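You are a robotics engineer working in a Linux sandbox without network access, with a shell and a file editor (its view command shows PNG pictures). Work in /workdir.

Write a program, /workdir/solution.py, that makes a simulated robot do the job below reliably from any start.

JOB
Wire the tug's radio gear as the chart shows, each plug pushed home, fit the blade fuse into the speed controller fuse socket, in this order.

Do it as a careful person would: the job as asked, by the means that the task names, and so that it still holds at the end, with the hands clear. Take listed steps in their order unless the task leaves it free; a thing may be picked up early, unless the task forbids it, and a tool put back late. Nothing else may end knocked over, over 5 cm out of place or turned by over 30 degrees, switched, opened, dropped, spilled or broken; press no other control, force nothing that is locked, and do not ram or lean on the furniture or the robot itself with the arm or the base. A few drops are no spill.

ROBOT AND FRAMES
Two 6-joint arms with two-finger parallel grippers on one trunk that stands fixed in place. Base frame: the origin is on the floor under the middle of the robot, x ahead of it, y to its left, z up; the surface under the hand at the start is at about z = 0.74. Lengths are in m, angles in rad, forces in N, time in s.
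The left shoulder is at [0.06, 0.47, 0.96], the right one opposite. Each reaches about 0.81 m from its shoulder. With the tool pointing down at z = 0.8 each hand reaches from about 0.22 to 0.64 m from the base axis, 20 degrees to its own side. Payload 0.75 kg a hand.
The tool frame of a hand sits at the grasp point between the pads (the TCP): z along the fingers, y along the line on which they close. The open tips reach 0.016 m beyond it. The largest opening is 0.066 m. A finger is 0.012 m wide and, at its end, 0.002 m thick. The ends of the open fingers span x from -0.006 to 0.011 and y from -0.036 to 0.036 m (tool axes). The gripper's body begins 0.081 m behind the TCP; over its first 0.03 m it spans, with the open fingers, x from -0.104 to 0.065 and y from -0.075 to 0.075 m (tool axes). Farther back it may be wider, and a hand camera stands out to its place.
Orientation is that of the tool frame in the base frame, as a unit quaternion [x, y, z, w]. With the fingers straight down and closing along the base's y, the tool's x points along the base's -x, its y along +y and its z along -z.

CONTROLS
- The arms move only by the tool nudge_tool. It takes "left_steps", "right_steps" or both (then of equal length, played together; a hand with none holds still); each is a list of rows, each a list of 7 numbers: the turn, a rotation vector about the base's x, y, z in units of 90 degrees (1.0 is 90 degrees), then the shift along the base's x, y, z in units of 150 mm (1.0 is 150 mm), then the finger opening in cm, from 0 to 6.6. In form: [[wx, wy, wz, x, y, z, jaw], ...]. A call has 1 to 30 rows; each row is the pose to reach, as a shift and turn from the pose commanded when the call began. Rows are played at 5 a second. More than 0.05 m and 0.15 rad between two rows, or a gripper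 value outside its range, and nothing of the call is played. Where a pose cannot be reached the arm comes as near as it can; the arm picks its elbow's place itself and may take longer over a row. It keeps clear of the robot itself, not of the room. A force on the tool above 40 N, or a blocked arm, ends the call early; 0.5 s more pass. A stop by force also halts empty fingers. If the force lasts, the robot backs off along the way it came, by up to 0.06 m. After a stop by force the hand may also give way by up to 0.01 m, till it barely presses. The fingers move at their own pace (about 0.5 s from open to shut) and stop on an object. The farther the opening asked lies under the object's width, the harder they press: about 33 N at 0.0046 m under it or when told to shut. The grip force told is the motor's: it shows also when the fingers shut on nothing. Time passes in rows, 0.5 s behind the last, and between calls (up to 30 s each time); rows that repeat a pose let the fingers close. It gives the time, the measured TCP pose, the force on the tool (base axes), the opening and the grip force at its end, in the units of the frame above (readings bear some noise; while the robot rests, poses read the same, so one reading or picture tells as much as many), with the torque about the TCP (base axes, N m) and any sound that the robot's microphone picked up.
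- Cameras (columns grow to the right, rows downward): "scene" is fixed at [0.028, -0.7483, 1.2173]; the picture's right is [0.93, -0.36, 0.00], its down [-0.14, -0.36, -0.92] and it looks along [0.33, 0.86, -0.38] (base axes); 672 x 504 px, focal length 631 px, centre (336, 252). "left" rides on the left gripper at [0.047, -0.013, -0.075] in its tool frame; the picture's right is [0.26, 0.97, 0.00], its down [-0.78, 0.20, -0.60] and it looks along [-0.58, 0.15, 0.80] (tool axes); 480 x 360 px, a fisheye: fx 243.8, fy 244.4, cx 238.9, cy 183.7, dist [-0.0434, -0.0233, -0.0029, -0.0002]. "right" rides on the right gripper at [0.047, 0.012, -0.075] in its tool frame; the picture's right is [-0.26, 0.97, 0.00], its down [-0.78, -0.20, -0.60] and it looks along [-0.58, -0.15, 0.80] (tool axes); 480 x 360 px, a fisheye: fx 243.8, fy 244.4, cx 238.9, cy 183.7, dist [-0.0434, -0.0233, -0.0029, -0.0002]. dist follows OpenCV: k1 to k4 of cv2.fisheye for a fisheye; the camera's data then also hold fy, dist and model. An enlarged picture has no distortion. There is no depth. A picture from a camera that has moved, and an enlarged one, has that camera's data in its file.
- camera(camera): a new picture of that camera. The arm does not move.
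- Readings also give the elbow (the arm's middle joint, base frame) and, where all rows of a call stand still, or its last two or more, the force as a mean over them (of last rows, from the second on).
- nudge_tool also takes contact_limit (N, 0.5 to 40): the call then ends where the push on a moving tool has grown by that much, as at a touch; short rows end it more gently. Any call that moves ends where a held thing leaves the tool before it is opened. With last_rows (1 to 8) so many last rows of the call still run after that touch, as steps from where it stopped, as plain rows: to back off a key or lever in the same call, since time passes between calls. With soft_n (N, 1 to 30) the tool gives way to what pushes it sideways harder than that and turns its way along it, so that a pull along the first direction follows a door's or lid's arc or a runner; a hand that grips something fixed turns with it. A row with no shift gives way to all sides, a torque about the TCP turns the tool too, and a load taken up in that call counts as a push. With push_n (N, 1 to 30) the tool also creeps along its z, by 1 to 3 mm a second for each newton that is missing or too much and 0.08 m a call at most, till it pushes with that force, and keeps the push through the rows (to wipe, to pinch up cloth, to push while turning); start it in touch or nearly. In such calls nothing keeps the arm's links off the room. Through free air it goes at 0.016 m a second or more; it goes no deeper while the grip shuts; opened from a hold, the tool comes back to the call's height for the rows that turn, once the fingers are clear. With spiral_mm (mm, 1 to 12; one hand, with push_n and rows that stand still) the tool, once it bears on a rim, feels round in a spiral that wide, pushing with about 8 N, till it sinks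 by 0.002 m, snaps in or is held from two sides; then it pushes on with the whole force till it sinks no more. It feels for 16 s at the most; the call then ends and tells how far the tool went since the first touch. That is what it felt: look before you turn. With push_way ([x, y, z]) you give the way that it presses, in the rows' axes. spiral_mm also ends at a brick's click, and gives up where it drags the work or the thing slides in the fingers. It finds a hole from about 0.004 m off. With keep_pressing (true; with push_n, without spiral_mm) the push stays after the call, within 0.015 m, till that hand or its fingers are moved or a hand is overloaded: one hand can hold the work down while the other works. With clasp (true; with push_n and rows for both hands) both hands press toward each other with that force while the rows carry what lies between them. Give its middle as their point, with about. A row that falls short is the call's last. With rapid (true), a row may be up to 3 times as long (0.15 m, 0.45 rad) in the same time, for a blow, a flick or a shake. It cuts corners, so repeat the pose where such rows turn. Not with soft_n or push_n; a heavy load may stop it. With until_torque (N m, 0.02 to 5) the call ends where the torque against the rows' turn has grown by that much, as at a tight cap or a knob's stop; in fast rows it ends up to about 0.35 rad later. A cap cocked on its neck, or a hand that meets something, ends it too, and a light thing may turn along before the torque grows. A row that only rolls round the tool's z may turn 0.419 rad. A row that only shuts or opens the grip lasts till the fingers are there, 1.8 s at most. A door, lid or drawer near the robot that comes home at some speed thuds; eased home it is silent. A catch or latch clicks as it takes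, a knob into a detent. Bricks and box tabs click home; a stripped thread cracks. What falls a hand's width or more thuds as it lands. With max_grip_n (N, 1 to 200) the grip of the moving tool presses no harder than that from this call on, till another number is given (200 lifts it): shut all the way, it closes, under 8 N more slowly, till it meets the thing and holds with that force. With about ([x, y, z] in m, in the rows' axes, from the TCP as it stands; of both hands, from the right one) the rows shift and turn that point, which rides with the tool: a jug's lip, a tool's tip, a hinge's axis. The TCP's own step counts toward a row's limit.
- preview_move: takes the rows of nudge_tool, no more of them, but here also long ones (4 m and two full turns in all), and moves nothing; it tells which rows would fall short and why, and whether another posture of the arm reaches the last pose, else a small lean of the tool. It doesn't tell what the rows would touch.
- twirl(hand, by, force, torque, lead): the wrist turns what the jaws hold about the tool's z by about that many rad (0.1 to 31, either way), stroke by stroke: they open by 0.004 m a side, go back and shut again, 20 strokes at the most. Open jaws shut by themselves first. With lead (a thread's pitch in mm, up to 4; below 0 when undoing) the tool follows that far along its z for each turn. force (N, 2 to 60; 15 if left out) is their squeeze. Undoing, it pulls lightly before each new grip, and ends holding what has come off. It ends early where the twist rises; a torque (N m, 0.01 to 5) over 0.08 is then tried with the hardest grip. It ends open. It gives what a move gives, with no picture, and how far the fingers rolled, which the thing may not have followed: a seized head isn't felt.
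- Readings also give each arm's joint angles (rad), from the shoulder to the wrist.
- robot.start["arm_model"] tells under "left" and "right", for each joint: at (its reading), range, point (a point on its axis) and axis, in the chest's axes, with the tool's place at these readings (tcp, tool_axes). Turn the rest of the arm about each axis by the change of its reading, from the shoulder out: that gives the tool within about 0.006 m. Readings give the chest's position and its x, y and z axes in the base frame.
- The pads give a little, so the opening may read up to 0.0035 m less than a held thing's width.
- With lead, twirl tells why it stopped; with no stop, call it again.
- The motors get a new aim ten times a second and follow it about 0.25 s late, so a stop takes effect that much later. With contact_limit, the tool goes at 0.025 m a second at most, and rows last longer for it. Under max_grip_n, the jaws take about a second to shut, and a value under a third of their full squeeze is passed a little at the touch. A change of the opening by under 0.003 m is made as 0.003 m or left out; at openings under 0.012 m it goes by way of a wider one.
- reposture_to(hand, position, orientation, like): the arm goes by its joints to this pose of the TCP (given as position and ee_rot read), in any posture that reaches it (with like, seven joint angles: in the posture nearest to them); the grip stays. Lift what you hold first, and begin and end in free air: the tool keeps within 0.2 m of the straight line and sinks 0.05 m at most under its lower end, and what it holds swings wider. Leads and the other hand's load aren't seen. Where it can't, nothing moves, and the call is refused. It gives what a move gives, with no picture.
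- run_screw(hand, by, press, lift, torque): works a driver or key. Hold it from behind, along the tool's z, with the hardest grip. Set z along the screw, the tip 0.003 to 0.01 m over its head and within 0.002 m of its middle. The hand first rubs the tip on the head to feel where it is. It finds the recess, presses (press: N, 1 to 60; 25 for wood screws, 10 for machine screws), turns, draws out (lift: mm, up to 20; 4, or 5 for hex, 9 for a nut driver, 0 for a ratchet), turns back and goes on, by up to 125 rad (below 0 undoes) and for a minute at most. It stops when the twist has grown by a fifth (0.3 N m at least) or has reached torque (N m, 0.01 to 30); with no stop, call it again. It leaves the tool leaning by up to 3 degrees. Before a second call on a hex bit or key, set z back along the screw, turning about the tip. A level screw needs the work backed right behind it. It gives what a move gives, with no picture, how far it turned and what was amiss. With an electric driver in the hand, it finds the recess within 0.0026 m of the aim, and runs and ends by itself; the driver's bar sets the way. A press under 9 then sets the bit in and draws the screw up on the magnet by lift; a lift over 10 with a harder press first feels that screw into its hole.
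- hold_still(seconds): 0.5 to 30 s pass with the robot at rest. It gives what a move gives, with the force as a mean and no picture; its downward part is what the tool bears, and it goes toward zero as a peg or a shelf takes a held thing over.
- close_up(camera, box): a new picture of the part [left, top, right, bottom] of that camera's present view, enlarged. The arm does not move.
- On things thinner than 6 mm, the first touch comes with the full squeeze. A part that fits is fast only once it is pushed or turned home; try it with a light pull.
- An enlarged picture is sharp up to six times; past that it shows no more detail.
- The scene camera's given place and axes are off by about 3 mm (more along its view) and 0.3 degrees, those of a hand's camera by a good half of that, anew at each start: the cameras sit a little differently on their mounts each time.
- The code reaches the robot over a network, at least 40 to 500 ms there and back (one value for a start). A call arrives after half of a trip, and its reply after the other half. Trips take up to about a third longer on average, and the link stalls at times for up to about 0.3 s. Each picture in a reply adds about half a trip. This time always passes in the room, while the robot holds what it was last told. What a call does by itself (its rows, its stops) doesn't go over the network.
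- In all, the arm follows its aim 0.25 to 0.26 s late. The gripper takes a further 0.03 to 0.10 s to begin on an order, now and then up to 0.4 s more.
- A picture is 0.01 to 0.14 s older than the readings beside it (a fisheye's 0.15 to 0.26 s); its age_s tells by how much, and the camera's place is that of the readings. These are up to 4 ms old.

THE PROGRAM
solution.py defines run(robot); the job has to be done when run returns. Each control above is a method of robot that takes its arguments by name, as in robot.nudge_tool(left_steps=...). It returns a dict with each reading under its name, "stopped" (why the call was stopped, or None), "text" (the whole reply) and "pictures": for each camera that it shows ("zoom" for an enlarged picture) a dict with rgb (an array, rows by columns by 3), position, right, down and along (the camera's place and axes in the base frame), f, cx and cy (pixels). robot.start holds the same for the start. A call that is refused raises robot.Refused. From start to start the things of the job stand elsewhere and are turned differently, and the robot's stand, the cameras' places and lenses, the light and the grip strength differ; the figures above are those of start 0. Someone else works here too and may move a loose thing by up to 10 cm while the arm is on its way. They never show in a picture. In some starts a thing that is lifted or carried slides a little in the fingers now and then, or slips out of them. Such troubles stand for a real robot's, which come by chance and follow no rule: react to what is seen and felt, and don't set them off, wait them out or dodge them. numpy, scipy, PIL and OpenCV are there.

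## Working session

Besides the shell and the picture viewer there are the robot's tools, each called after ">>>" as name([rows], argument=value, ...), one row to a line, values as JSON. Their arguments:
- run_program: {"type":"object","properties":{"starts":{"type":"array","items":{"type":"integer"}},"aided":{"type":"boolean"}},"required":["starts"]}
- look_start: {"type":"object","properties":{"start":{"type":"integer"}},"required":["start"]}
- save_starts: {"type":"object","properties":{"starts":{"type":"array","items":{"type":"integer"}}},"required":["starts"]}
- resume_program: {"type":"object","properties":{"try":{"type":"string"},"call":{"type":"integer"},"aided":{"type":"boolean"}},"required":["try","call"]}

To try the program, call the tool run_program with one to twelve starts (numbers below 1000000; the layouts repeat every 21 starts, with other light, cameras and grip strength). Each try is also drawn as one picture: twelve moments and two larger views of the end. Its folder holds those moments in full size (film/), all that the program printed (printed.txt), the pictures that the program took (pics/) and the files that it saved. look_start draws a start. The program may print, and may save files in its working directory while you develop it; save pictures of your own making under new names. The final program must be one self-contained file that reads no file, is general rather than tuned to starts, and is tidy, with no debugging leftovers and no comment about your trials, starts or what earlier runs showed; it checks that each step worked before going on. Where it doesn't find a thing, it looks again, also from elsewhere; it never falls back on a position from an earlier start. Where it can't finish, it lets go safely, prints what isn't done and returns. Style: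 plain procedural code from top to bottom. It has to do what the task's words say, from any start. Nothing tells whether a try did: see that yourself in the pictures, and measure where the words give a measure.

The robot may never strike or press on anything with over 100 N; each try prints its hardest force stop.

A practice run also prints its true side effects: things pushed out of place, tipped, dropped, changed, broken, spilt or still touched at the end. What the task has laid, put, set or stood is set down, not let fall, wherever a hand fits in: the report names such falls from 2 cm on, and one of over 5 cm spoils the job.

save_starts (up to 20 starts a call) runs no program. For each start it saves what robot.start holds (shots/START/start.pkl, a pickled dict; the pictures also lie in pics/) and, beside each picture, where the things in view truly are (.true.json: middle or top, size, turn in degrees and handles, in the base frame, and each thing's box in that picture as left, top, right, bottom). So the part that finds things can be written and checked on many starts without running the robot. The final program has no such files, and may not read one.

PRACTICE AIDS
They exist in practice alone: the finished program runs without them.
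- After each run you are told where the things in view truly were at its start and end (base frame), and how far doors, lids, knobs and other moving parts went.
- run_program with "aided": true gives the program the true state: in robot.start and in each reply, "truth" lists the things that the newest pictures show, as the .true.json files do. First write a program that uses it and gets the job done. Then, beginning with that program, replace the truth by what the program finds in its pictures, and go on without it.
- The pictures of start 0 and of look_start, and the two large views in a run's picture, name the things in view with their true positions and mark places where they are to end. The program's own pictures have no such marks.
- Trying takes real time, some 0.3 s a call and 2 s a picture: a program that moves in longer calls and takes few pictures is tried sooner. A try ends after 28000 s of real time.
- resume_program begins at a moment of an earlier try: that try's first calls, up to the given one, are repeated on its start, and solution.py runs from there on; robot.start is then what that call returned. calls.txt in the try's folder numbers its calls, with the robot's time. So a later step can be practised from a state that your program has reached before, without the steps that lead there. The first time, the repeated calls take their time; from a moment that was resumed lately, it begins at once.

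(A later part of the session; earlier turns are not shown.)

```bash
cd /workdir && ls && wc -l solution.py src/*.py && cat src/f_work.py
```

```text
build.sh
dev.py
ev
final.py
geo1.py
geo2.py
geo3.py
geo4.py
geo5.py
grips.py
hand.py
last
mk
mont.py
old
pics
pushes.py
py
rp.py
runs
shots
show.py
solution.py
src
start0
sub.py
surv.py
t1.py
t10.py
t11.py
t12.py
t13.py
t14.py
t15.py
t16.py
t17.py
t18.py
t19.py
t2.py
t20.py
t21.py
t22.py
t23.py
t24.py
t25.py
t26.py
t27.py
t28.py
t29.py
t3.py
t30.py
t31.py
t32.py
t4.py
t5.py
t6.py
t7.py
t8.py
t9.py
tmp
twins.py
x1.py
x10.py
x11.py
x12.py
x13.py
x2.py
x3.py
x4.py
x5.py
x6.py
x7.py
x8.py
x9.py
xcommon.py
xcont.py
xlib.py
xlog.py
xres.py
  1703 solution.py
   106 src/a_base.py
   146 src/b_board.py
   125 src/b_outline.py
   127 src/b_parts.py
   166 src/c_arm.py
   256 src/d_sight.py
   295 src/e_plan.py
   510 src/f_work.py
  3434 total


# ---------------------------------------------------------------- the survey

# Shifts of the perch (ahead, outward, up) for looking again from elsewhere, and how far out each one looks.
GLANCES = [(0, 0, 0, 0.18), (0.08, 0.03, -0.05, 0.06), (-0.02, -0.03, -0.1, 0.18), (0.04, 0.16, -0.05, 0.22)]


def go_to_perch(arm, glance=0):
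    """Go high over the arm's half of the table, to look on and be out of the other's way; True if it got up there.

    The fingers stay narrow on the way, so that leads slip off them. A hand that is caught tries other ways out.
    """
    if arm.get("glance") == glance:
        return True
    side = -arm["side"]
    position = place(arm["frame"], [0.28, side * 0.17, TABLE + 0.42])
    position[1] = side * max(side * position[1], 0.13)
    position += np.multiply(GLANCES[glance][:3], [1, side, 1])
    sight = np.array([-0.13, side * GLANCES[glance][3], 0]) - position - [-0.05, 0, 0.07]
    axes = hand_axes(0, np.arctan2(sight[0], -sight[2]) - 8 * DEG, np.arctan2(sight[1], -sight[2]))
    for way_out in (0 * X, X, -X, Y, -Y):
        clear = raised(true_tool(arm), 0.09)
        aside = shifted(raised(clear, 0.11), 0.035 * way_out)
        move_through(arm, [clear, aside, raised(aside, 0.16), pose(axes, position)], 0.045)
        if true_tool(arm)[2, 3] > 0.25:
            set_jaw(arm, OPEN)
            arm["glance"] = glance
            return True
        note("CAUGHT", arm["hand"], true_tool(arm)[:3, 3])
    return False


def calibrate_posture(arm, axes, y):
    """Calibrate an arm against the gear with its hand turned the way it will push; True if that worked."""
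    arm["glance"] = None
    for x, z in ((-0.115, 0.25), (-0.14, 0.23), (-0.09, 0.27)):
        move_through(arm, [pose(axes, [x, y, z] - axes @ arm["mount"][:3, 3])], 0.04)
        view = photograph(arm, np.array([0, y, 0.05]), 0.15)
        camera, marks = sight_board(view, view["pose"], (2 * DEG, 0.003))
        note("calib", arm["hand"], marks >= 5, marks)
        if marks >= 5:
            calibrate_arm(arm, view, camera)
            note("   ", turn_vector(arm["twist"]) / DEG, arm["frame"][:3, 3])
            return True
    return False


def set_up(arms):
    """Calibrate both arms against the gear; False if one of them does not find it."""
    for arm in arms:
        move_through(arm, [pose(hand_axes(0, -10 * DEG), [0.30, -0.17 * arm["side"], TABLE + 0.28])], 0.045)
    for arm in arms:
        side = -arm["side"]
        calibrate_hand(arm)
        for y, pitch in ((0.17, 32), (0.1, 38), (0.25, 28), (0.1, 24)):
            arm["frame"], arm["twist"] = np.eye(4), np.eye(4)
            move_through(arm, [pose(hand_axes(0, pitch * DEG), [0.30, y * side, TABLE + 0.28])], 0.045)
            if find_gear(arm) and calibrate_posture(arm, hand_axes(0, 14 * DEG, -side * 6 * DEG), 0.14 * side):
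                break
        else:
            return False
        arm["calibrated"] = True
        go_to_perch(arm)
    return True


def look_over(arms, seated, glance):
    """A view of the table from each arm's perch, corrected by the marks on the gear; None if a hand is caught."""
    if not all(go_to_perch(arm, glance) for arm in sorted(arms, key=lambda arm: true_tool(arm)[2, 3])):
        return None
    views = []
    for arm in arms:
        view = photograph(arm, np.array([-0.135, -0.18 * arm["side"], 0]), 0.25)
        camera, marks = sight_board(view, view["pose"], (1.5 * DEG, 0.003))
        note("  marks", arm["hand"], marks)
        view["arm"], view["fix"] = arm, camera @ inverse(view["pose"]) if marks >= 5 else np.eye(4)
        view["pose"] = view["fix"] @ view["pose"]
        views.append(mask_view(view, obstacles(seated)))
    return views


def look_closer(views, spot, size):
    """An enlarged picture of a spot from the perch whose fingers hide it least, or else from the nearer one."""
    around = spot + box_corners([[-0.015, -0.015, 0], [0.015, 0.015, 0]])
    view = max(views, key=lambda view: look_up(mask_view(dict(view)), 1, around).sum() - view["arm"]["side"] * spot[1])
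    close = photograph(view["arm"], place(inverse(view["fix"]), spot), size)
    close["pose"] = view["fix"] @ close["pose"]
    return mask_view(close)


def inspect_socket(views, kind, socket):
    """The part that sticks in a socket, with how far it stands out, or None."""
    home = home_pose(socket)
    view = look_closer(views, home[:3, 3], 0.045)
    view["pose"] = refine_board(view, view["pose"], (0.3 * DEG, 0.0005), view["pose"])[0]
    found, seen = fit_outline(view, outline_of(kind), short_of(home, 0.003), [1e-4, 0.02, 0.03, 0.008, 0.002, 0.0003],
                              {3: (0.008, 17), 4: (0.003, 7)})
    out = -place(inverse(home), found[:3, 3])[0]
    note("inspect", socket, round(out / MM, 1), round(seen, 2))
    return {"kind": kind, "pose": found, "view": view, "socket": socket, "out": out} if seen > 0.35 else None


def loose_parts(views, kinds, seated):
    """The parts on the table. A fuse is looked at closely for the way its blades point."""
    parts = take_stock(views, kinds)
    closer = [look_closer(views, part["pose"][:3, 3], 0.04) for part in parts if part["kind"] == "orange"]
    fuses = take_stock([mask_view(view, obstacles(seated)) for view in closer], ["orange"])
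    fuses.sort(key=lambda fuse: -fuse["seen"] - 5 * blade_contrast(fuse["view"], fuse["pose"]))
    note("fuses", [(np.round(p["pose"][:3, 3] / MM).tolist(), round(p["seen"], 2), round(float(blade_contrast(p["view"], p["pose"])), 3)) for p in fuses])
    return [part for part in parts if part["kind"] in LEADS] + fuses[:1]


def pinned_leads(views, kinds, seated):
    """The leads that something lies across."""
    places = []
    for view in views if len(kinds) > 1 else []:
        places += [spot for spot in meeting_places(view, kinds)
                   if -0.02 < -view["arm"]["side"] * spot[1] < 0.33 and spot[0] < 0
                   and all(np.linalg.norm(spot - other) > 0.025 for other in places)]
    closer = (mask_view(look_closer(views, spot, 0.05), obstacles(seated)) for spot in places)
    return set().union(*(covered_leads(view, kinds) for view in closer))


# ---------------------------------------------------------------- handling

def short_of(home, distance):
    return home @ pose(position=-distance * X)


def holding(arm):
    return arm["jaw"] == 0 and -0.004 < arm["opening"] - arm["width"] < 0.001


def look_again(arm, part, seated, reach, tilt):
    """The part as the hand's camera sees it now, or None if it is not within reach of where it was."""
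    view = photograph(arm, part["pose"][:3, 3], 0.024 + 1.25 * reach)
    if "socket" not in part:
        mask_view(view, obstacles(seated))
        view["orange"] = np.maximum(feature(view, "orange"), tint(view, *GLARING_ORANGE))
    if part["kind"] == "cable":
        frames = [frame @ pose(turn(Z * np.pi * (frame[:3, 0] @ part["pose"][:3, 0] < 0)))
                  for frame in find_stretches(view, part["lead"])]
        found = min(frames, key=lambda frame: np.linalg.norm((frame - part["pose"])[:3, 3]), default=None)
        near = found is not None and np.linalg.norm((found - part["pose"])[:3, 3]) < reach + 0.006
        return {**part, "pose": found, "view": view} if near else None
    rocking, count = 0.06 if part["kind"] == "orange" else 1e-4, 2 * int(4 + reach / 0.004) + 1
    found, seen = fit_outline(view, outline_of(part["kind"]), part["pose"], [rocking, 0.08, 0.3, 0.01, 0.01, 0.003],
                              {1: (tilt, 3), 2: (0.16, 5), 3: (reach, count), 4: (reach, count)})
    note("again", (inverse(part["pose"]) @ found)[:3, 3] / MM, turn_vector(inverse(part["pose"]) @ found) / DEG, found[2, 3], seen)
    return {**part, "pose": found, "view": view} if seen > (0.35 if "socket" in part else 0.5) else None


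def take_hold(move, seated, setbacks):
    """Take a part with the best grip that a close look allows; True if it is in the fingers."""
    arm, part = move["arm"], move["part"]
    arm["glance"] = None
    hover = hovering(part["pose"] @ move["taking"], HOVER)
    if not move_through(arm, [shifted(hover, 0.04 * Z), hover], 0.04):
        return False
    part = look_again(arm, part, seated, *((0.012, 0.1) if "socket" in part else (0.024, 0.3)))
    if part is None or part["kind"] in LEADS and "socket" not in part and setbacks < 4 and crossed(part):
        note("NOT TAKEN", "gone" if part is None else "crossed")
        return False
    moves = relay_moves(arm, part, seated, move["choices"]) if "landing" in move else direct_moves(arm, part, seated)
    moves = [other for other in moves if other.get("socket") == move.get("socket")]
    if not moves:
        note("NOT TAKEN", "no way")
        return False
    move.update(min(moves, key=lambda other: other["cost"] + min(setbacks, 1.5) * CHANCE.random()))
    note("grip", move["cost"], "pitch", move["pitch"], "inset", (place(move["grip"], FINGERTIP)[0] + half_sizes(part["kind"])[0]) / MM, "open", move["opening"], "width", move["width"], "lean", np.linalg.norm(turn_vector(move["taking"] @ inverse(move["grip"]))) / DEG)
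    arm["jaw"], arm["width"] = move["opening"], move["width"]
    move_through(arm, [hovering(part["pose"] @ move["taking"], height) for height in (HOVER, 0.021)], 0.02)
    part = look_again(arm, part, seated, 0.006, 0.1)
    if part is None:
        note("NOT TAKEN", "gone")
        return False
    tool = part["pose"] @ move["taking"]
    settle_at(arm, hovering(tool, 0.021), 0.002)
    sinking = 0 if "socket" in part else 0.004 if part["kind"] == "cable" else 0.0015
    move_through(arm, [hovering(tool, -sinking)], 0.007, touching=True)
    note("down", (inverse(tool) @ true_tool(arm))[:3, 3] / MM)
    if true_tool(arm)[2, 3] < tool[2, 3] + 0.007:
        set_jaw(arm, 0)
        note("shut", arm["opening"])
    if not holding(arm):
        note("NOT TAKEN", "no hold")
        let_go(arm)
    return holding(arm)


def let_go(arm):
    set_jaw(arm, min(arm["jaw"] or max(arm["width"], arm["opening"]) + 0.007, OPEN))
    move_through(arm, [hovering(true_tool(arm), 0.035)], 0.012)


def set_down(arm, kind, tool):
    """Carry what is held to a pose on the table, and let go of it if it gets there."""
    height = 0.1 if kind == "orange" else 0.07
    path = [raised(true_tool(arm), height), raised(tool, height), shifted(tool, 0.025 * Z)]
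    if move_through(arm, path) and holding(arm):
        move_through(arm, [shifted(tool, -0.003 * Z)], 0.007, touching=True)
        if true_tool(arm)[2, 3] < tool[2, 3] + 0.015:
            let_go(arm)


def measure_grip(arm, kind, grip):
    """The grip as a picture shows it, or None if the part is not seen in the fingers."""
    view = photograph(arm, place(true_tool(arm) @ inverse(grip), 0.002 * X * (1 if kind == "orange" else -1)), 0.026)
    tool = view["pose"] @ inverse(view["mount"])
    prior = tool @ inverse(grip)
    rocking = 0.02 if kind == "orange" else 1e-4
    part, seen = fit_outline(view, outline_of(kind), prior, [rocking, 0.3, 0.02, 0.004, 0.001, 0.002],
                             {1: (0.5, 17), 3: (0.008, 9), 5: (0.004, 5)})
    note("  held", turn_vector(inverse(prior) @ part) / DEG, (inverse(prior) @ part)[:3, 3] / MM, seen)
    return inverse(part) @ tool if seen > 0.35 else None


def sight_socket(arm, socket, reach):
    """Shift the arm's calibration so that the socket is where a picture shows it; the shift, or None."""
    if socket == "fuse":
        view = photograph(arm, FUSE_SOCKET, 0.025 + reach)
        label, seen = fit_outline(view, label_outline, pose(position=FUSE_SOCKET),
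                                  [1e-4] * 3 + [0.004, 0.004, reach / 3], {3: (reach, 17), 4: (reach, 17)})
        shift = label[:3, 3] - FUSE_SOCKET
    else:
        view = photograph(arm, np.array([0, SOCKETS[socket], SOCKET_Z]), 0.011 + reach)
        shift, seen = fit_ring(view, socket, reach / MM)
    note("  socket", shift / MM, seen)
    if seen < 0.45:
        return None
    arm["frame"] = shifted(arm["frame"], -shift)
    return shift


def line_up(arm, kind, socket, home, grip):
    """Bring the pin or the blades just before the socket, by sight; the grip as last seen, or None."""
    prong = BLADES if kind == "orange" else LEADS[kind]["pin"]
    aside = home[:3, :3] @ Y * np.sign(arm["mount"][1, 3]) * (0 if kind == "orange" else 0.005)
    for gap, tries in ((0.022, 2), (0.007, 3)):
        for _ in range(tries):
            goal = shifted(short_of(home, prong + gap), aside * (gap > 0.01))
            if not settle_at(arm, goal @ grip, gap / 8) or not holding(arm):
                return None
            grip = measure_grip(arm, kind, grip)
            if grip is None or clearance(home @ grip, arm["width"], BLOCKS) < 0:
                return None
            shift = sight_socket(arm, socket, 0.45 * gap)
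            probe(arm, None, kind, grip)
            if shift is not None and np.linalg.norm((true_tool(arm) @ inverse(grip) - goal)[:3, 3]) < 0.35 * gap:
                break
        if shift is None:
            return None
    return grip if settle_at(arm, short_of(home, prong + 0.003) @ grip, 0.0008) else None


def jacobian(arm, joints):
    shifts = [(tool_for(arm, joints + 1e-5 * step) - tool_for(arm, joints))[:3, 3] for step in np.eye(6)]
    return np.transpose(shifts) / 1e-5


def push_step(arm, tool, way, force):
    """Aim at a tool pose and push beyond it, along a way, with a force."""
    joints = joints_for(arm, read_tool(arm, tool), 0)
    joints = arm["joints"] if joints is None else joints
    lead = np.clip((joints - arm["joints"]) / 0.0008, -1, 1) * arm["band"]
    return play(arm, [joints + lead + jacobian(arm, joints).T @ arm["frame"][:3, :3].T @ way * force / STIFFNESS] * 2)


def press(arm, way, forces):
    """Push what is held a little farther along a way, then ease off; True if it snapped."""
    sounds = [push_step(arm, shifted(true_tool(arm), MM * way), way, force)["text"] for force in forces]
    sounds.append(play(arm, [arm["joints"]] * 2)["text"])
    arm["lead"] = np.zeros(6)
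    return "snap" in "".join(sounds)


def push_home(arm, home, grip, prong):
    """Push a part in, a millimetre or a newton at a time; True if it snaps home.

    A part that sticks under the full push is cocked in its socket: its rear end is swayed to free it.
    """
    move_through(arm, [short_of(home, prong - 0.002) @ grip], 0.004, touching=True)
    sways = list(np.interp(np.arange(18), [0, 3, 4, 5, 9, 13, 17], [-0.7, -2.8, -1, 1, 3, 0, -3]) * MM)
    force, sway, snapped = 0, 0, False
    out = -place(inverse(home) @ true_tool(arm), inverse(grip)[:3, 3])[0]
    for _ in range(50):
        reply = push_step(arm, home @ pose(position=[MM - out, 0, sway]) @ grip, home[:3, 0], force)
        before, out = out, -place(inverse(home) @ true_tool(arm), inverse(grip)[:3, 3])[0]
        note("  push", force, round(sway / MM, 1), np.round(place(inverse(home) @ true_tool(arm), inverse(grip)[:3, 3]) / MM, 1), np.round(reply[arm["hand"] + "_ft_force"]))
        snapped = "snap" in reply["text"]
        missed = force > 10 and out > prong - 0.002
        if snapped or missed or reply["stopped"] or out < -0.003 or not sways:
            break
        if before - out > 0.0015:
            force = max(force - 0.5, 0)
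        elif before - out < 0.0005 and force < 16:
            force += 1.25
        elif before - out < 0.0005:
            sway = sways.pop(0)
    return press(arm, home[:3, 0], [9] * snapped) or snapped


def fit_part(move, seated, setbacks):
    """Carry a part to its socket and push it home; True if it snapped in and was let go.

    After a miss, the aim is varied.
    """
    arm, kind, socket, grip = move["arm"], move["part"]["kind"], move["socket"], move["grip"]
    prong, blocks = BLADES if kind == "orange" else LEADS[kind]["pin"], obstacles(seated)
    home = home_pose(socket, best_roll(arm, kind, socket, grip, blocks)[1])
    if "socket" in move["part"]:
        path = [shifted(true_tool(arm), -0.035 * home[:3, 0])]
    elif kind == "orange":
        stops = [(-0.12, 0, 0.07), (-0.02, 0, 0.05), (0, 0, 0.04)]
        path = [raised(true_tool(arm), 0.13)] + [shifted(home, stop) @ grip for stop in stops]
    else:
        stops = [(-0.16, 0, 0.04)] * move["detour"] + [(-0.07, 0, 0.03), (-0.05, 0, 0)]
        path = [shifted(home, stop) @ grip for stop in stops]
    if not move_through(arm, path):
        return False
    for attempt in range(3):
        grip = line_up(arm, kind, socket, home, grip) if holding(arm) else None
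        if grip is None:
            note("LOST", arm["opening"])
            return False
        move["grip"] = grip
        note("ENTER", kind, socket, "roll", turn_vector(home)[0] / DEG, "pitch", np.arcsin(grip[0, 2]) / DEG)
        scatter = min(attempt + setbacks, 3) * CHANCE.uniform(-0.6, 0.6, 3) * [0, MM, MM]
        aim = (0.0007 if kind == "orange" else -0.0015) * Z + scatter
        snapped = push_home(arm, home @ pose(position=aim), grip, prong)
        note("RESULT", kind, socket, snapped)
        probe(arm, None, kind, grip)
        if snapped:
            let_go(arm)
            return True
        move_through(arm, [short_of(home, prong + 0.02) @ grip], 0.008, touching=True)
    return False


def give_up(arms, move, seated, room):
    """Lay a part that is still in the fingers back on the table: in a good place, or else clear of the gear."""
    arm, part, kind = move["arm"], move["part"], move["part"]["kind"]
    here = true_tool(arm)
    retreat = shifted(here, [min(-0.07 - here[0, 3], 0), 0, 0.04 * (kind == "orange")])
    move_through(arm, [raised(here, retreat[2, 3]), retreat])
    landing = best_landing(arm, landings(arms, part, seated, room), move["grip"], obstacles(seated))[1]
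    if landing is not None and holding(arm):
        set_down(arm, kind, landing @ move["grip"])
    if holding(arm):
        put_down_here(arm)


def put_down_here(arm):
    """Lower what is held until the table or a taut cable stops it, and let go."""
    here = true_tool(arm)
    move_through(arm, [shifted(here, (0.012 - here[2, 3]) * Z)], 0.007, touching=True)
    let_go(arm)


# ---------------------------------------------------------------- the job

MOST_MOVES = 45
NEARLY_HOME = 0.0032


def choose_move(arms, views, parts, seated, room, record, searching):
    """The best thing to do next, or None.

    The uppermost lead goes first, so that no two wind round each other. What has failed at a spot is put off, and so is
    moving a thing about once more. After a long search, a lead is pulled at to bring a plug to light.
    """
    wiring, setbacks = [kind for kind in LEADS if open_sockets(kind, seated)], record["setbacks"]
    pinned = pinned_leads(views, wiring + ["orange"] * bool(wiring), seated)
    note("SURVEY", pinned, [(p["kind"], np.round(p["pose"][:2, 3] / MM).tolist(), round(np.arctan2(p["pose"][1, 0], p["pose"][0, 0]) / DEG)) for p in parts])
    moves, loose = [], [part for part in parts if "socket" not in part]
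    for part in parts:
        kind = part["kind"]
        if "socket" in part:
            moves += dearer([move for arm in arms for move in direct_moves(arm, part, seated)], -12)
        elif kind == "orange":
            moves += fuse_moves(arms, part, seated, room, setbacks[kind])
        else:
            moves += plug_moves(arms, views, part, loose, seated, room, setbacks[kind])
    for kind in wiring if searching else []:
        if not moves or all(part["kind"] != kind for part in parts):
            moves += dearer(tug_moves(arms, views, kind, None, seated, room), 3)

    def failed(move):
        return sum(np.linalg.norm((move["part"]["pose"] - spot)[:2, 3]) < 0.015 for spot in record["failures"])

    def shifts(move):
        return ("landing" in move) * record["shifted"].count(move["part"].get("lead", move["part"]["kind"]))

    def cost(move):
        part = move["part"]
        kind = part.get("lead", part["kind"])
        winding = 0 if kind not in pinned or "socket" in part else 6 if "lead" in part else 14
        return move["cost"] + winding + 2 * failed(move) + 1.5 * shifts(move) + setbacks[kind] * (1 + CHANCE.random())

    return min((move for move in moves if searching or max(failed(move), shifts(move)) < 3), key=cost, default=None)


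def carry_out(arms, move, seated, room, setbacks):
    """Take a part and fit it, press it home or move it; True if that went as planned."""
    arm, part, kind = move["arm"], move["part"], move["part"]["kind"]
    note("MOVE", arm["hand"], kind, part["pose"][:2, 3], move.get("socket") or move["landing"][:2, 3], move["cost"], part.get("out", ""))
    at_table = at_socket = arm["frame"], arm["twist"]
    if move.get("socket") == "fuse":
        calibrate_posture(arm, (home_pose("fuse") @ move["grip"])[:3, :3], FUSE_SOCKET[1] - 0.05 * arm["side"])
        at_socket = arm["frame"], arm["twist"]
    arm["frame"], arm["twist"] = at_socket if "socket" in part else at_table
    done = take_hold(move, seated, setbacks)
    if done and "socket" not in part:
        done = move_through(arm, [shifted(true_tool(arm), 0.07 * Z)], 0.02) and holding(arm)
    if done and "landing" in move:
        set_down(arm, kind, move["landing"] @ move["grip"])
    elif done and part.get("out", 1) < NEARLY_HOME:
        press(arm, home_pose(move["socket"])[:3, 0], [3, 6, 9, 11, 13])
        let_go(arm)
    elif done:
        arm["frame"], arm["twist"] = at_socket
        done = fit_part(move, seated, setbacks)
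    arm["frame"], arm["twist"] = at_table
    if holding(arm):
        give_up(arms, move, seated, room)
    return done


def review(views, doubtful, seated, pressed, searching):
    """Inspect the doubtful sockets and bring the seated ones up to date; the parts that stand out of theirs."""
    stuck = []
    for socket, kind in list(doubtful.items()):
        part = inspect_socket(views, kind, socket)
        if part is None and socket in seated and not searching:
            continue
        seated.pop(socket, None)
        if part is not None and part["out"] > (0.0025 if socket in pressed else 0.0015 if "fuse" in seated else 0.001):
            stuck.append(part)
            continue
        if part is not None:
            seated[socket] = kind
        del doubtful[socket]
    return stuck


def next_move(arms, seated, doubtful, record, first_glance):
    """Look, from elsewhere if need be, until there is a move to make: the move and the free room, or None twice."""
    for glance in range(first_glance, 2 * len(GLANCES) + 1):
        views = look_over(arms, seated, glance % len(GLANCES))
        if views is None:
            break
        searching = glance >= len(GLANCES) - 1
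        stuck = review(views, doubtful, seated, record["pressed"], searching)
        if len(seated) == 9 and not doubtful:
            break
        if len(stuck) == len(doubtful):
            views = [mask_view(view, obstacles(seated)) for view in views]
            parts = loose_parts(views, [kind for kind in CHART if open_sockets(kind, seated)], seated)
            room = free_room(views)
            move = choose_move(arms, views, stuck + parts, seated, room, record, searching)
            if move is not None:
                return move, room
    return None, None


def do_job(arms, seated):
    """Look, choose a move and make it, until every part is seen home in its socket."""
    record = {"setbacks": dict.fromkeys(CHART, 0), "failures": [], "shifted": [], "pressed": set()}
    doubtful, socket = {}, None
    for _ in range(MOST_MOVES):
        move, room = next_move(arms, seated, doubtful, record, int(socket == "fuse"))
        if move is None:
            return
        part, socket = move["part"], move.get("socket")
        kind = part.get("lead", part["kind"])
        done = carry_out(arms, move, seated, room, record["setbacks"][kind])
        if socket is not None:
            doubtful[socket] = kind
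        if not done:
            record["setbacks"][kind] += 1
            record["failures"].append(part["pose"])
        elif socket is None:
            record["setbacks"][kind] += 0.5
            record["shifted"].append(kind)
        else:
            seated[socket], record["shifted"] = kind, []
            if part.get("out", 1) < NEARLY_HOME:
                record["pressed"].add(socket)
            elif len(seated) >= 8:
                doubtful.update(seated)


def run(robot):
    arms, seated = [make_arm(robot, hand) for hand in HANDS], {}
    try:
        if set_up(arms):
            do_job(arms, seated)
        else:
            print("The radio gear was not found.")
    except robot.Refused as refusal:
        print("A call was refused:", refusal)
    for arm in arms:
        if holding(arm):
            put_down_here(arm)
        if arm["calibrated"]:
            go_to_perch(arm)
    note("SEATED", len(seated), seated)
    undone = [socket for sockets in CHART.values() for socket in sockets if socket not in seated]
    print("Not done: " + ", ".join(undone) if undone else "All eight plugs and the fuse are home.")
```

```bash
cd /workdir && cat src/c_arm.py && ls runs | tail -30 && cat ev
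```

```text
# ---------------------------------------------------------------- the arms
# Each joint rests within a dead band of its aim. Rows lead the joints by half
# of that band, and a move ends with the aim back in the band's middle.

TOOL_ON_WRIST = np.array([[0, 0, 1], [0, 1, 0], [-1, 0, 0]], float)
DEAD_BAND = np.array([3.0, 19.5, 10.5, 2.5, 5.5, 3.5]) * 0.001
STIFFNESS = np.array([150, 150, 150, 200, 200, 100])
JOINTS = [0, 1, 3, 4, 5, 6]
OPEN = 0.066


def make_arm(robot, hand):
    start = robot.start
    model = start["arm_model"][hand]
    shoulder, elbow, wrist = np.array(model["point"])[[1, 3, 5]]
    arm = {"robot": robot, "hand": hand, "side": -1 if hand == "left" else 1,
           "shoulder": shoulder + start["chest position"], "limits": np.array(model["range"])[JOINTS],
           "lengths": np.linalg.norm([elbow - shoulder, wrist - elbow, model["tcp"] - wrist], axis=1),
           "bend": np.arctan2(np.hypot(*(elbow - shoulder)[:2]), (elbow - shoulder)[2]) - model["at"][1],
           "lead": np.zeros(6), "band": DEAD_BAND, "jaw": OPEN, "width": OPEN, "frame": np.eye(4), "twist": np.eye(4),
           "lens": start["pictures"][hand], "gains": np.ones(3, np.float32), "calibrated": False}
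    take_readings(arm, start)
    arm["mount"] = inverse(arm["tool"]) @ camera_pose(arm["lens"])
    return arm


def true_tool(arm):
    """The tool's pose in the board frame, for the pose that the motors read."""
    return arm["frame"] @ arm["tool"] @ arm["twist"]


def read_tool(arm, tool):
    return inverse(arm["frame"]) @ tool @ inverse(arm["twist"])


def take_readings(arm, reply):
    hand = arm["hand"]
    arm["tool"] = pose(Rotation.from_quat(reply[hand + "_ee_rot"]).as_matrix(), reply[hand + "_position"])
    arm["opening"] = reply[hand + "_opening"]
    read = np.array(reply[hand + "_joint angles"])[JOINTS]
    solved = joints_for(arm, arm["tool"], margin=-0.1)
    arm["joints"] = solved if solved is not None and abs(solved - read).max() < 0.01 else read


def tool_for(arm, joints):
    side, (upper, fore, hand) = arm["side"], arm["lengths"]
    base = turn(Z * side * joints[0])
    forearm = base @ turn(Y * (joints[1] + joints[2] - np.pi / 2))
    tool = forearm @ turn(X * side * joints[3]) @ turn(Y * joints[4]) @ turn(X * side * joints[5]) @ TOOL_ON_WRIST
    return pose(tool, arm["shoulder"] + base @ turn(Y * (joints[1] + arm["bend"])) @ Z * upper
                + forearm[:, 0] * fore + tool[:, 2] * hand)


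def joints_for(arm, tool, margin=0.06):
    """The elbow-up joint angles for a tool pose, or None if it is out of reach."""
    side, (upper, fore, hand) = arm["side"], arm["lengths"]
    wrist = tool[:3, 3] - hand * tool[:3, 2] - arm["shoulder"]
    span = np.linalg.norm(wrist)
    if not 0.1 < span < upper + fore - 1e-4:
        return None
    bearing = np.arctan2(wrist[1], wrist[0])
    slope = np.arccos(wrist[2] / span) - np.arccos((span ** 2 + upper ** 2 - fore ** 2) / (2 * span * upper))
    fold = np.arccos((span ** 2 - upper ** 2 - fore ** 2) / (2 * upper * fore))
    rest = (turn(Z * bearing) @ turn(Y * (slope + fold - np.pi / 2))).T @ tool[:3, :3] @ TOOL_ON_WRIST.T
    joints = np.array([side * bearing, slope - arm["bend"], fold + arm["bend"],
                       side * np.arctan2(rest[1, 0], -rest[2, 0]), np.arccos(np.clip(rest[0, 0], -1, 1)),
                       side * np.arctan2(rest[0, 1], rest[0, 2])])
    if (joints < arm["limits"][:, 0] + margin).any() or (joints > arm["limits"][:, 1] - margin).any():
        return None
    return joints


def line_to(arm, goal, step, first):
    """Joint angles along a straight line of the TCP to the goal, or None if a part is out of reach."""
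    last = joints_for(arm, goal, margin=0.01)
    if last is None:
        return None
    here = tool_for(arm, first)
    length = max(np.linalg.norm(goal[:3, 3] - here[:3, 3]), abs(last - first).max() / 4.5)
    count = int(np.ceil(max(length / step, 1)))
    swing = turn_vector(goal @ inverse(here))
    small = np.linalg.norm(swing) < 0.5 and abs(last - first).max() < 1.5
    path = []
    for share in np.arange(1, count + 1) / count:
        blend = first + share * (last - first)
        rotation = turn(share * swing) @ here[:3, :3] if small else tool_for(arm, blend)[:3, :3]
        joints = joints_for(arm, pose(rotation, here[:3, 3] + share * (goal[:3, 3] - here[:3, 3])), margin=0)
        path.append(joints if joints is not None and abs(joints - blend).max() < 1 else blend)
    return path


def play(arm, aims):
    """Send joint aims as rows of poses, in as many calls as they need."""
    origin = tool_for(arm, arm["joints"] + arm["lead"])
    poses, last = [], origin
    for aim in aims:
        goal = tool_for(arm, aim)
        change = np.r_[turn_vector(goal @ inverse(last)), goal[:3, 3] - last[:3, 3]]
        count = int(max(np.linalg.norm(change[:3]) / 0.145, np.linalg.norm(change[3:]) / 0.048)) + 1
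        poses += [varied(last, change * (k + 1) / count) for k in range(count)]
        last = goal
    for part in np.array_split(np.array(poses), (len(poses) + 19) // 20):
        rows = [[*(turn_vector(p @ inverse(origin)) / (np.pi / 2)), *((p[:3, 3] - origin[:3, 3]) / 0.15),
                 100 * arm["jaw"]] for p in part]
        reply = arm["robot"].nudge_tool(**{arm["hand"] + "_steps": np.array(rows).tolist()})
        origin = part[-1]
        if reply["stopped"]:
            break
    take_readings(arm, reply)
    arm["lead"] = np.zeros(6) if reply["stopped"] else aims[-1] - arm["joints"]
    return reply


def follow(arm, path, touching=False):
    """Move along a path of joint angles and come to rest at its end.

    In free air, the miss of a long move is taken for a change of the sag, that of a short one for the dead band's.
    """
    aims, way, last = [], np.zeros(6), arm["joints"]
    short = abs(path[-1] - last).max() < 0.09
    for joints in path:
        way = np.where(abs(joints - last) > 0.0006, np.sign(joints - last), way)
        aims += [step + way * arm["band"] for step in ([joints] if aims else [last, joints])]
        last = joints
    reply = play(arm, aims + [aims[-1]] * 3 + [last])
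    note("     land", short, np.round(-arm["lead"] * 1000, 1), np.round((arm["tool"] - tool_for(arm, last))[:3, 3] * 1000, 1), np.round(arm["band"] * 1000, 1), way.astype(int), arm["hand"], touching)
    if short and not touching:
        arm["band"] = np.clip(arm["band"] + 0.2 * way * arm["lead"], 0.5 * DEAD_BAND, 1.5 * DEAD_BAND)
        arm["lead"] = arm["lead"] * (1 - 0.2 * abs(way))
    elif not touching:
        arm["lead"] = np.zeros(6)
    return not reply["stopped"]


def move_through(arm, goals, step=0.03, touching=False):
    """Move the tool in straight lines through poses of the board frame, leaving out any that it cannot reach.

    False if it cannot reach the last one, or was stopped.
    """
    path = [arm["joints"]]
    for goal in goals:
        line = line_to(arm, read_tool(arm, goal), step, path[-1])
        note("UNREACHABLE" if line is None else "", goal[:3, 3])
        path += line or []
    return line is not None and follow(arm, path[1:], touching)


def settle_at(arm, goal, within=0.7 * MM, step=0.015):
    for _ in range(5):
        if np.linalg.norm(goal[:3, 3] - true_tool(arm)[:3, 3]) < within:
            break
        if not move_through(arm, [goal], step):
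            return False
    return True


def set_jaw(arm, opening):
    arm["jaw"] = opening
    play(arm, [arm["joints"] + arm["lead"]] * 3)


def hand_axes(heading, pitch=0.0, roll=0.0):
    """Tool axes with the hand camera looking along a heading, the fingers pitched toward it."""
    return turn(Z * heading) @ turn(X * roll) @ turn(-Y * pitch) @ np.diag([-1.0, 1.0, -1.0])
031_start36
031_start37
031_start41
032_start100
032_start101
032_start102
032_start103
032_start104
032_start105
032_start106
032_start107
032_start108
032_start109
033_start104
033_start105
033_start106
033_start109
034_start106
035_start110
035_start111
035_start112
035_start113
035_start114
035_start115
035_start116
035_start117
035_start118
035_start119
035_start120
035_start127
#!/bin/bash
# short event list of a run
grep -v "land \|  marks [a-z]* [0-9][0-9]\|  marks [a-z]* [7-9]\|gear [a-z]* [12][0-9]\|  push \|held \|  socket \|truth-est\|^\[[0-9]*\]     \[" /workdir/runs/$1/notes.txt | grep -v "SURVEY\|again\|down \|shut \|fuses\|ENTER\|heard: snap'\]$\|calib .* True\|grip .* width 0.0\(1\|29\|03\).* lean 0.0\|RESULT .* True\|inspect .* -\?0\.[0-9] \(0\.[5-9]\|1\)" | cut -c1-${2:-110}
```

```bash
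cd /workdir && for s in 113 114 118 127; do echo "=== $s"; f=$(ls runs/035_start$s/notes.txt 2>/dev/null || find runs/035_start$s -name notes.txt); grep -n "LOST" $f; done
```

```text
=== 113
221:[214] LOST 0.0
=== 114
496:[465] LOST 0.0
=== 118
458:[427] LOST 0.0
588:[546] LOST 0.0136
=== 127
576:[547] LOST 0.0
```

```bash
cd /workdir && sed -n 170,230p runs/035_start113/notes.txt | grep -v "land " | cut -c1-170; echo ======; sed -n 440,505p runs/035_start114/notes.txt | grep -v "land " | cut -c1-170
```

```text
[170] again [0.0478 0.4417 0.329 ] [ 0.     -0.2768  0.0984] 0.0107 1.0
[171] down [-2.8 -2.6 -1. ]
[172] shut 0.0113
[177]   held [-0.   3.6 -1.6] [-3.5 -0.2 -3.3] 0.6203
[178]   socket [-4.5  4.   0.4] 0.9236
[178]     truth-est [-2.2  0.2  0.7] at [-48. -57.  37.] tilt 87 est 86.5
[183]   held [ 0.   0.1 -1. ] [ 0.6395 -0.3481 -0.5927] 0.8101
[184]   socket [ 0.4962 -0.0642 -0.0265] 0.8611
[184]     truth-est [-2.3  0.3  1. ] at [-35. -58.  42.] tilt 90 est 89.9
[189] ENTER green CH1 roll 0.0 pitch 31.7
[191]   push 0 0.0 [-13.4   2.4  -0.1] [ 6.  6. -6.]
[192]   push 0 0.0 [-13.4   1.6   0.2] [ 0.  0. -4.]
[193]   push 1.2 0.0 [-12.1   0.3   0.1] [-3. -3. -1.]
[194]   push 1.2 0.0 [-12.1  -0.8  -1.5] [-9. -8.  4.]
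[195]   push 2.5 0.0 [-8.8 -0.3  1.4] [-6. -6. -4.]
[196]   push 2.0 0.0 [-7.9 -0.1 -3.2] [-13. -10.   5.]
[197]   push 2.0 0.0 [-7.7 -0.1 -2.7] [-4. -1. -5.]
[198]   push 3.2 0.0 [-7.2  0.  -2.3] [-0.  5. -5.]
[199]   push 4.5 0.0 [-7.1 -0.3 -2.3] [-6.  2. -7.]
[200]   push 5.8 0.0 [-7.1 -0.2 -1.9] [-4.  3. -8.]
[201]   push 7.0 0.0 [-7.  -0.  -1.4] [-6.  1. -7.]
[202]   push 8.2 0.0 [-3.3 -0.5  1.2] [-1.  6. -7.]
[203]   push 7.8 0.0 [-3.  -0.8  0.5] [-19.  -8.   5.]
[204]   push 9.0 0.0 [-2.4 -0.3 -0.3] [-19.  -8.   7.]
[205]   push 9.0 0.0 [-2.1 -0.1 -0.6] [-28. -14.   8.]
[206]   push 10.2 0.0 [-1.7 -0.  -0.6] [-19.  -6.  -2.]
[207]   push 11.5 0.0 [-1.6  0.2 -0.2] [-13.   0.  -3.]
[208]   push 12.8 0.0 [-1.5  0.3 -0.2] [-18.  -2.   2.]
[209]   push 14.0 0.0 [-1.4  0.3 -0.3] [-23.  -8.   4.]
[210]   push 15.2 0.0 [-1.2  0.2 -0.2] [-26.  -9.   2.]
[211]   push 16.5 0.0 [-0.2  0.1  0.3] [-29. -10.   9.]
[212]    <212> stopped in row 2 (right hand): the held thing left the tool; the commanded pose is now the measured one []
[212]   push 16.5 0.0 [14.8 -3.1  8.4] [-1.  2.  0.]
[213] RESULT green CH1 False
[213]     truth-est [-19.8   3.2  -6.9] at [-17. -58.  42.] tilt 91 est 90.8
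[214] LOST 0.0
[217]   marks left 17
[218]   marks right 11
[219] inspect CH1 6.8 0.95
[221] fuses [([15.0, 337.0, 3.0], np.float64(0.83), 0.2)]
[222] SURVEY {'red'} [('green', [-21.0, -57.0], -2), ('green', [-150.0, -148.0], -74), ('red', [-101.0, -118.0], -81), ('red', [-151.0, 138.0], 91), ('yellow', [-288.0, -
[222] MOVE right green [-0.0208 -0.0568] CH1 -11.9 0.0068
[224] again [ 0.2  1.4 -1.7] [-0.  -1.2  0.7] 0.0403 0.9241
======
[415] RESULT yellow MOTOR True
[415]     truth-est [-2.1 -0.6  0.7] at [-14.  68.  42.] tilt 89 est 89.6
[420]   marks left 12
[421]   marks right 10
[422] inspect MOTOR 0.1 0.96
[424] fuses [([14.0, 336.0, 3.0], np.float64(0.85), 0.198)]
[424] SURVEY set() [('yellow', [-297.0, 122.0], 100), ('orange', [14.0, 336.0], -179)]
[424] MOVE left yellow [-0.2972  0.1216] motor IN -3.7 
[427] again [-0.7  1.8 -6. ] [-0.   2.8  1.7] 0.0002 1.0
[427] grip 4.3 pitch 12 inset 2.0 open 0.027 width 0.015 lean 30.0
[429] again [2.3 0.3 0.3] [-0.     -0.191  -0.0693] 0.0004 0.9873
[431] down [-2.7 -0.4 -2.2]
[432] shut 0.0129
[437]   held [0.  0.  1.3] [-1.1  0.4 -3. ] 0.7595
[438]   socket [-2.1  0.8  0.7] 0.9514
[438]     truth-est [-0.3 -0.1  1. ] at [-45. 239.  38.] tilt 90 est 89.9
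[441]   held [-0.     -0.6574  0.2169] [ 0.4068  0.2029 -0.4335] 0.7848
[442]   socket [0.     0.03   0.3625] 0.8264
[442]     truth-est [-1.2 -0.   1.6] at [-31. 245.  43.] tilt 91 est 90.8
[444] ENTER yellow motor IN roll 0.0 pitch 11.3
[446]   push 0 0.0 [-8.2  0.4 -0.5] [-4.  4.  2.]
[447]   push 0 0.0 [-7.8  0.9 -0.6] [-8.  5.  4.]
[448]   push 1.2 0.0 [-7.3  0.7 -0.5] [ 7. -8. -5.]
[449]   push 1.2 0.0 [-7.   0.8 -0.6] [-7.  4.  3.]
[450]   push 2.5 0.0 [-6.9  0.9 -0.6] [-9.  6.  2.]
[451]   push 3.8 0.0 [-6.8  1.1 -0.4] [-16.  12.   1.]
[452]   push 5.0 0.0 [-5.3  0.8  0.3] [-12.   6.   0.]
[453]   push 4.5 0.0 [-5.2  0.7  0.4] [-16.   9.   4.]
[454]   push 5.8 0.0 [-3.9  0.4  0.1] [-16.   9.   4.]
[455]   push 5.8 0.0 [-3.5  0.1 -0.4] [-22.  14.   4.]
[456]   push 7.0 0.0 [-2.2 -1.2  1.8] [-24.  14.  -0.]
[457]   push 7.0 0.0 [-2.3 -0.9  1.2] [-15.   4.   6.]
[458]   push 8.2 0.0 [-2.3 -0.8  0.8] [-19.   7.   5.]
[459]   push 9.5 0.0 [-2.  -0.9  0.8] [-11.  -0.   6.]
[460]   push 10.8 0.0 [-1.9 -1.1  0.5] [-14.   0.   7.]
[461]   push 12.0 0.0 [-2.  -0.9  0.1] [-22.   8.   4.]
[462]   push 13.2 0.0 [-2.  -0.8  0.3] [-27.  13.   2.]
[463]    <463> stopped in row 2 (left hand): the held thing left the tool; the commanded pose is now the measured one []
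[463]   push 14.5 0.0 [14.3  4.7  8.4] [-0.  0.  0.]
[464] RESULT yellow motor IN False
[464]     truth-est [-19.3  -5.7  -8.9] at [-19. 244.  40.] tilt 95 est 91.3
[465] LOST 0.0
[468]   marks left 11
[469]   marks right 10
[470] inspect motor IN 7.3 0.84
[472] fuses [([14.0, 336.0, 3.0], np.float64(0.84), 0.198)]
[472] SURVEY set() [('yellow', [-21.0, 244.0], 2), ('orange', [14.0, 336.0], -180)]
[472] MOVE left yellow [-0.0213  0.2442] motor IN -11.8 0.0073
[474] again [-0.7 -0.6 -1. ] [ 0.  -4.3  0.1] 0.041 1.0
```

```bash
cd /workdir && sed -n 405,465p runs/035_start118/notes.txt | grep -v "land " | cut -c1-170; echo ======; sed -n 520,585p runs/035_start127/notes.txt | grep -v "land " | cut -c1-170
```

```text
[382] down [-1.9 -0.8 -4.1]
[383] shut 0.0126
[384]    <384> stopped in row 4 (left hand): the held thing left the tool; the commanded pose is now the measured one []
[388]   marks left 10
[389]   marks right 10
[390] inspect motor IN 3.0 0.0
[391] fuses [([20.0, 338.0, 3.0], np.float64(0.65), 0.2)]
[391] SURVEY set() [('yellow', [-301.0, 138.0], 97), ('yellow', [-259.0, -224.0], -84), ('orange', [20.0, 338.0], -135)]
[391] MOVE left yellow [-0.3013  0.1379] motor IN 5.4 
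[394] again [ 8.4 -2.5 -1.4] [-0.  -1.3 -0.2] 0.0032 0.9873
[394] grip 3.9 pitch 12 inset 2.0 open 0.027 width 0.015 lean 30.0
[396] again [-0.5  2.1  0.5] [-0.      0.2423  0.086 ] 0.0037 1.0
[397] down [-0.1  0.7 -3.3]
[398] shut 0.0129
[403]   held [0.  0.3 1. ] [ 0.3  0.3 -2.8] 0.7848
[404]   socket [-3.3 -0.4  1.7] 0.9653
[404]     truth-est [-1.1 -0.6  0.1] at [-44. 242.  36.] tilt 91 est 89.8
[410]   held [ 0.     -0.7597  0.1439] [ 0.6647  0.1499 -0.7249] 0.7848
[411]   socket [-0.689  -0.2519  0.6896] 0.6389
[411]     truth-est [-2.  -0.4  1.8] at [-28. 243.  45.] tilt 92 est 91.3
[417]   held [-0.     -0.2051 -0.0582] [ 0.0223 -0.0037 -0.0408] 0.7975
[418]   socket [ 0.6866  0.4299 -0.8931] 0.7292
[418]     truth-est [-1.7 -0.6  1.4] at [-32. 242.  46.] tilt 90 est 90.1
[424]   held [-0.      0.029  -0.0606] [ 0.023  -0.0066 -0.0285] 0.7975
[425]   socket [-0.5777  0.1593  0.2815] 0.8819
[425]     truth-est [-1.3 -0.6  1. ] at [-32. 244.  44.] tilt 90 est 90.1
[427]    <427> stopped in row 3 (left hand): the held thing left the tool; the commanded pose is now the measured one []
[427] LOST 0.0
[430]   marks left 11
[431]   marks right 10
[432] inspect motor IN 9.2 0.03
[433] fuses [([21.0, 338.0, 3.0], np.float64(0.65), 0.2)]
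[433] SURVEY set() [('yellow', [-237.0, -20.0], -104), ('orange', [21.0, 338.0], -135)]
[433] MOVE left yellow [-0.2369 -0.0197] MOTOR 1.9 
======
[498]   push 7.0 0.0 [-3.  -0.3 -0.1] [-16.   5.   1.]
[499]   push 8.2 0.0 [-2.9 -0.3  0. ] [-12.  -0.  -1.]
[500]   push 9.5 0.0 [-2.9 -0.4 -0. ] [-16.   3.  -2.]
[501]   push 10.8 0.0 [-2.8 -0.4  0.1] [-22.   7.  -3.]
[502]   push 12.0 0.0 [-2.6 -0.2  0.2] [-25.   8.   7.]
[503]    <503> None ['heard: snap']
[503]   push 13.2 0.0 [ 1.2 -0.3  1.3] [-23.  10.  -2.]
[505] RESULT red BATT True
[505]     truth-est [-1.6 -0.8  1.1] at [-14. 112.  42.] tilt 90 est 89.6
[510]   marks left 9
[511]   marks right 14
[512] inspect BATT 0.4 0.59
[513] fuses [([21.0, 341.0, 4.0], np.float64(1.0), 0.16)]
[513] SURVEY set() [('yellow', [-301.0, 168.0], 96), ('yellow', [-264.0, -194.0], -84), ('orange', [21.0, 341.0], -45)]
[513] MOVE left yellow [-0.3009  0.1676] motor IN 5.5 
[516] again [ 8.8 -2.4 -0.6] [-0.   0.3 -1.3] 0.0044 1.0
[516] grip 4.3 pitch 12 inset 2.0 open 0.027 width 0.015 lean 30.0
[518] again [-1.   2.4  0.4] [-0.      0.2521  0.3607] 0.0048 1.0
[519] down [-0.9  0.3 -3.2]
[520] shut 0.0131
[525]   held [0.     0.5948 0.2453] [-1.7  0.1 -3.1] 0.7215
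[526]   socket [-3.3 -0.8  0.7] 0.9931
[526]     truth-est [-0.5 -0.2  0.1] at [-45. 241.  37.] tilt 91 est 89.3
[530]   held [-0.  -1.1 -0.1] [ 0.7563  0.0998 -0.844 ] 0.7595
[531]   socket [ 0.3448 -0.291   0.3088] 0.8819
[531]     truth-est [-1.2 -0.8  0.7] at [-32. 244.  41.] tilt 92 est 91.2
[536] ENTER yellow motor IN roll 0.0 pitch 11.5
[538]   push 0 0.0 [-7.1 -1.1  0.1] [-6.  2. -5.]
[539]   push 0 0.0 [-6.6 -0.9 -1.4] [-13.   4.   3.]
[540]   push 1.2 0.0 [-6.2 -0.7 -2.2] [ 8. -4. -4.]
[541]   push 2.5 0.0 [-6.2 -0.7 -2.1] [ 2. -2. -6.]
[542]   push 3.8 0.0 [-6.3 -0.6 -1. ] [-6. -1. -8.]
[543]   push 5.0 0.0 [-5.  -0.8 -0.7] [ 6. -4. -5.]
[544]   push 5.0 0.0 [-2.4 -0.4  1.2] [-5.  1. -3.]
[545]    <545> stopped in row 1 (left hand): the held thing left the tool; the commanded pose is now the measured one []
[545]   push 4.5 0.0 [-0.6  0.1  2.9] [-5.  1. -0.]
[546] RESULT yellow motor IN False
[546]     truth-est [-24.3  31.1 -35.3] at [-38. 277.   8.] tilt 90 est 90.5
[547] LOST 0.0
[550]   marks left 9
[551]   marks right 14
[552] inspect motor IN 3.0 0.0
[553] fuses [([20.0, 341.0, 4.0], np.float64(1.0), 0.158)]
[553] SURVEY set() [('yellow', [-241.0, -16.0], -114), ('yellow', [-37.0, 277.0], 39), ('orange', [20.0, 341.0], -45)]
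[553] MOVE left yellow [-0.0366  0.2774] motor IN 0.5997 
[555] again [ 0.4 -2.2  3.3] [-0.  -1.7 -1.3] 0.0092 1.0
```

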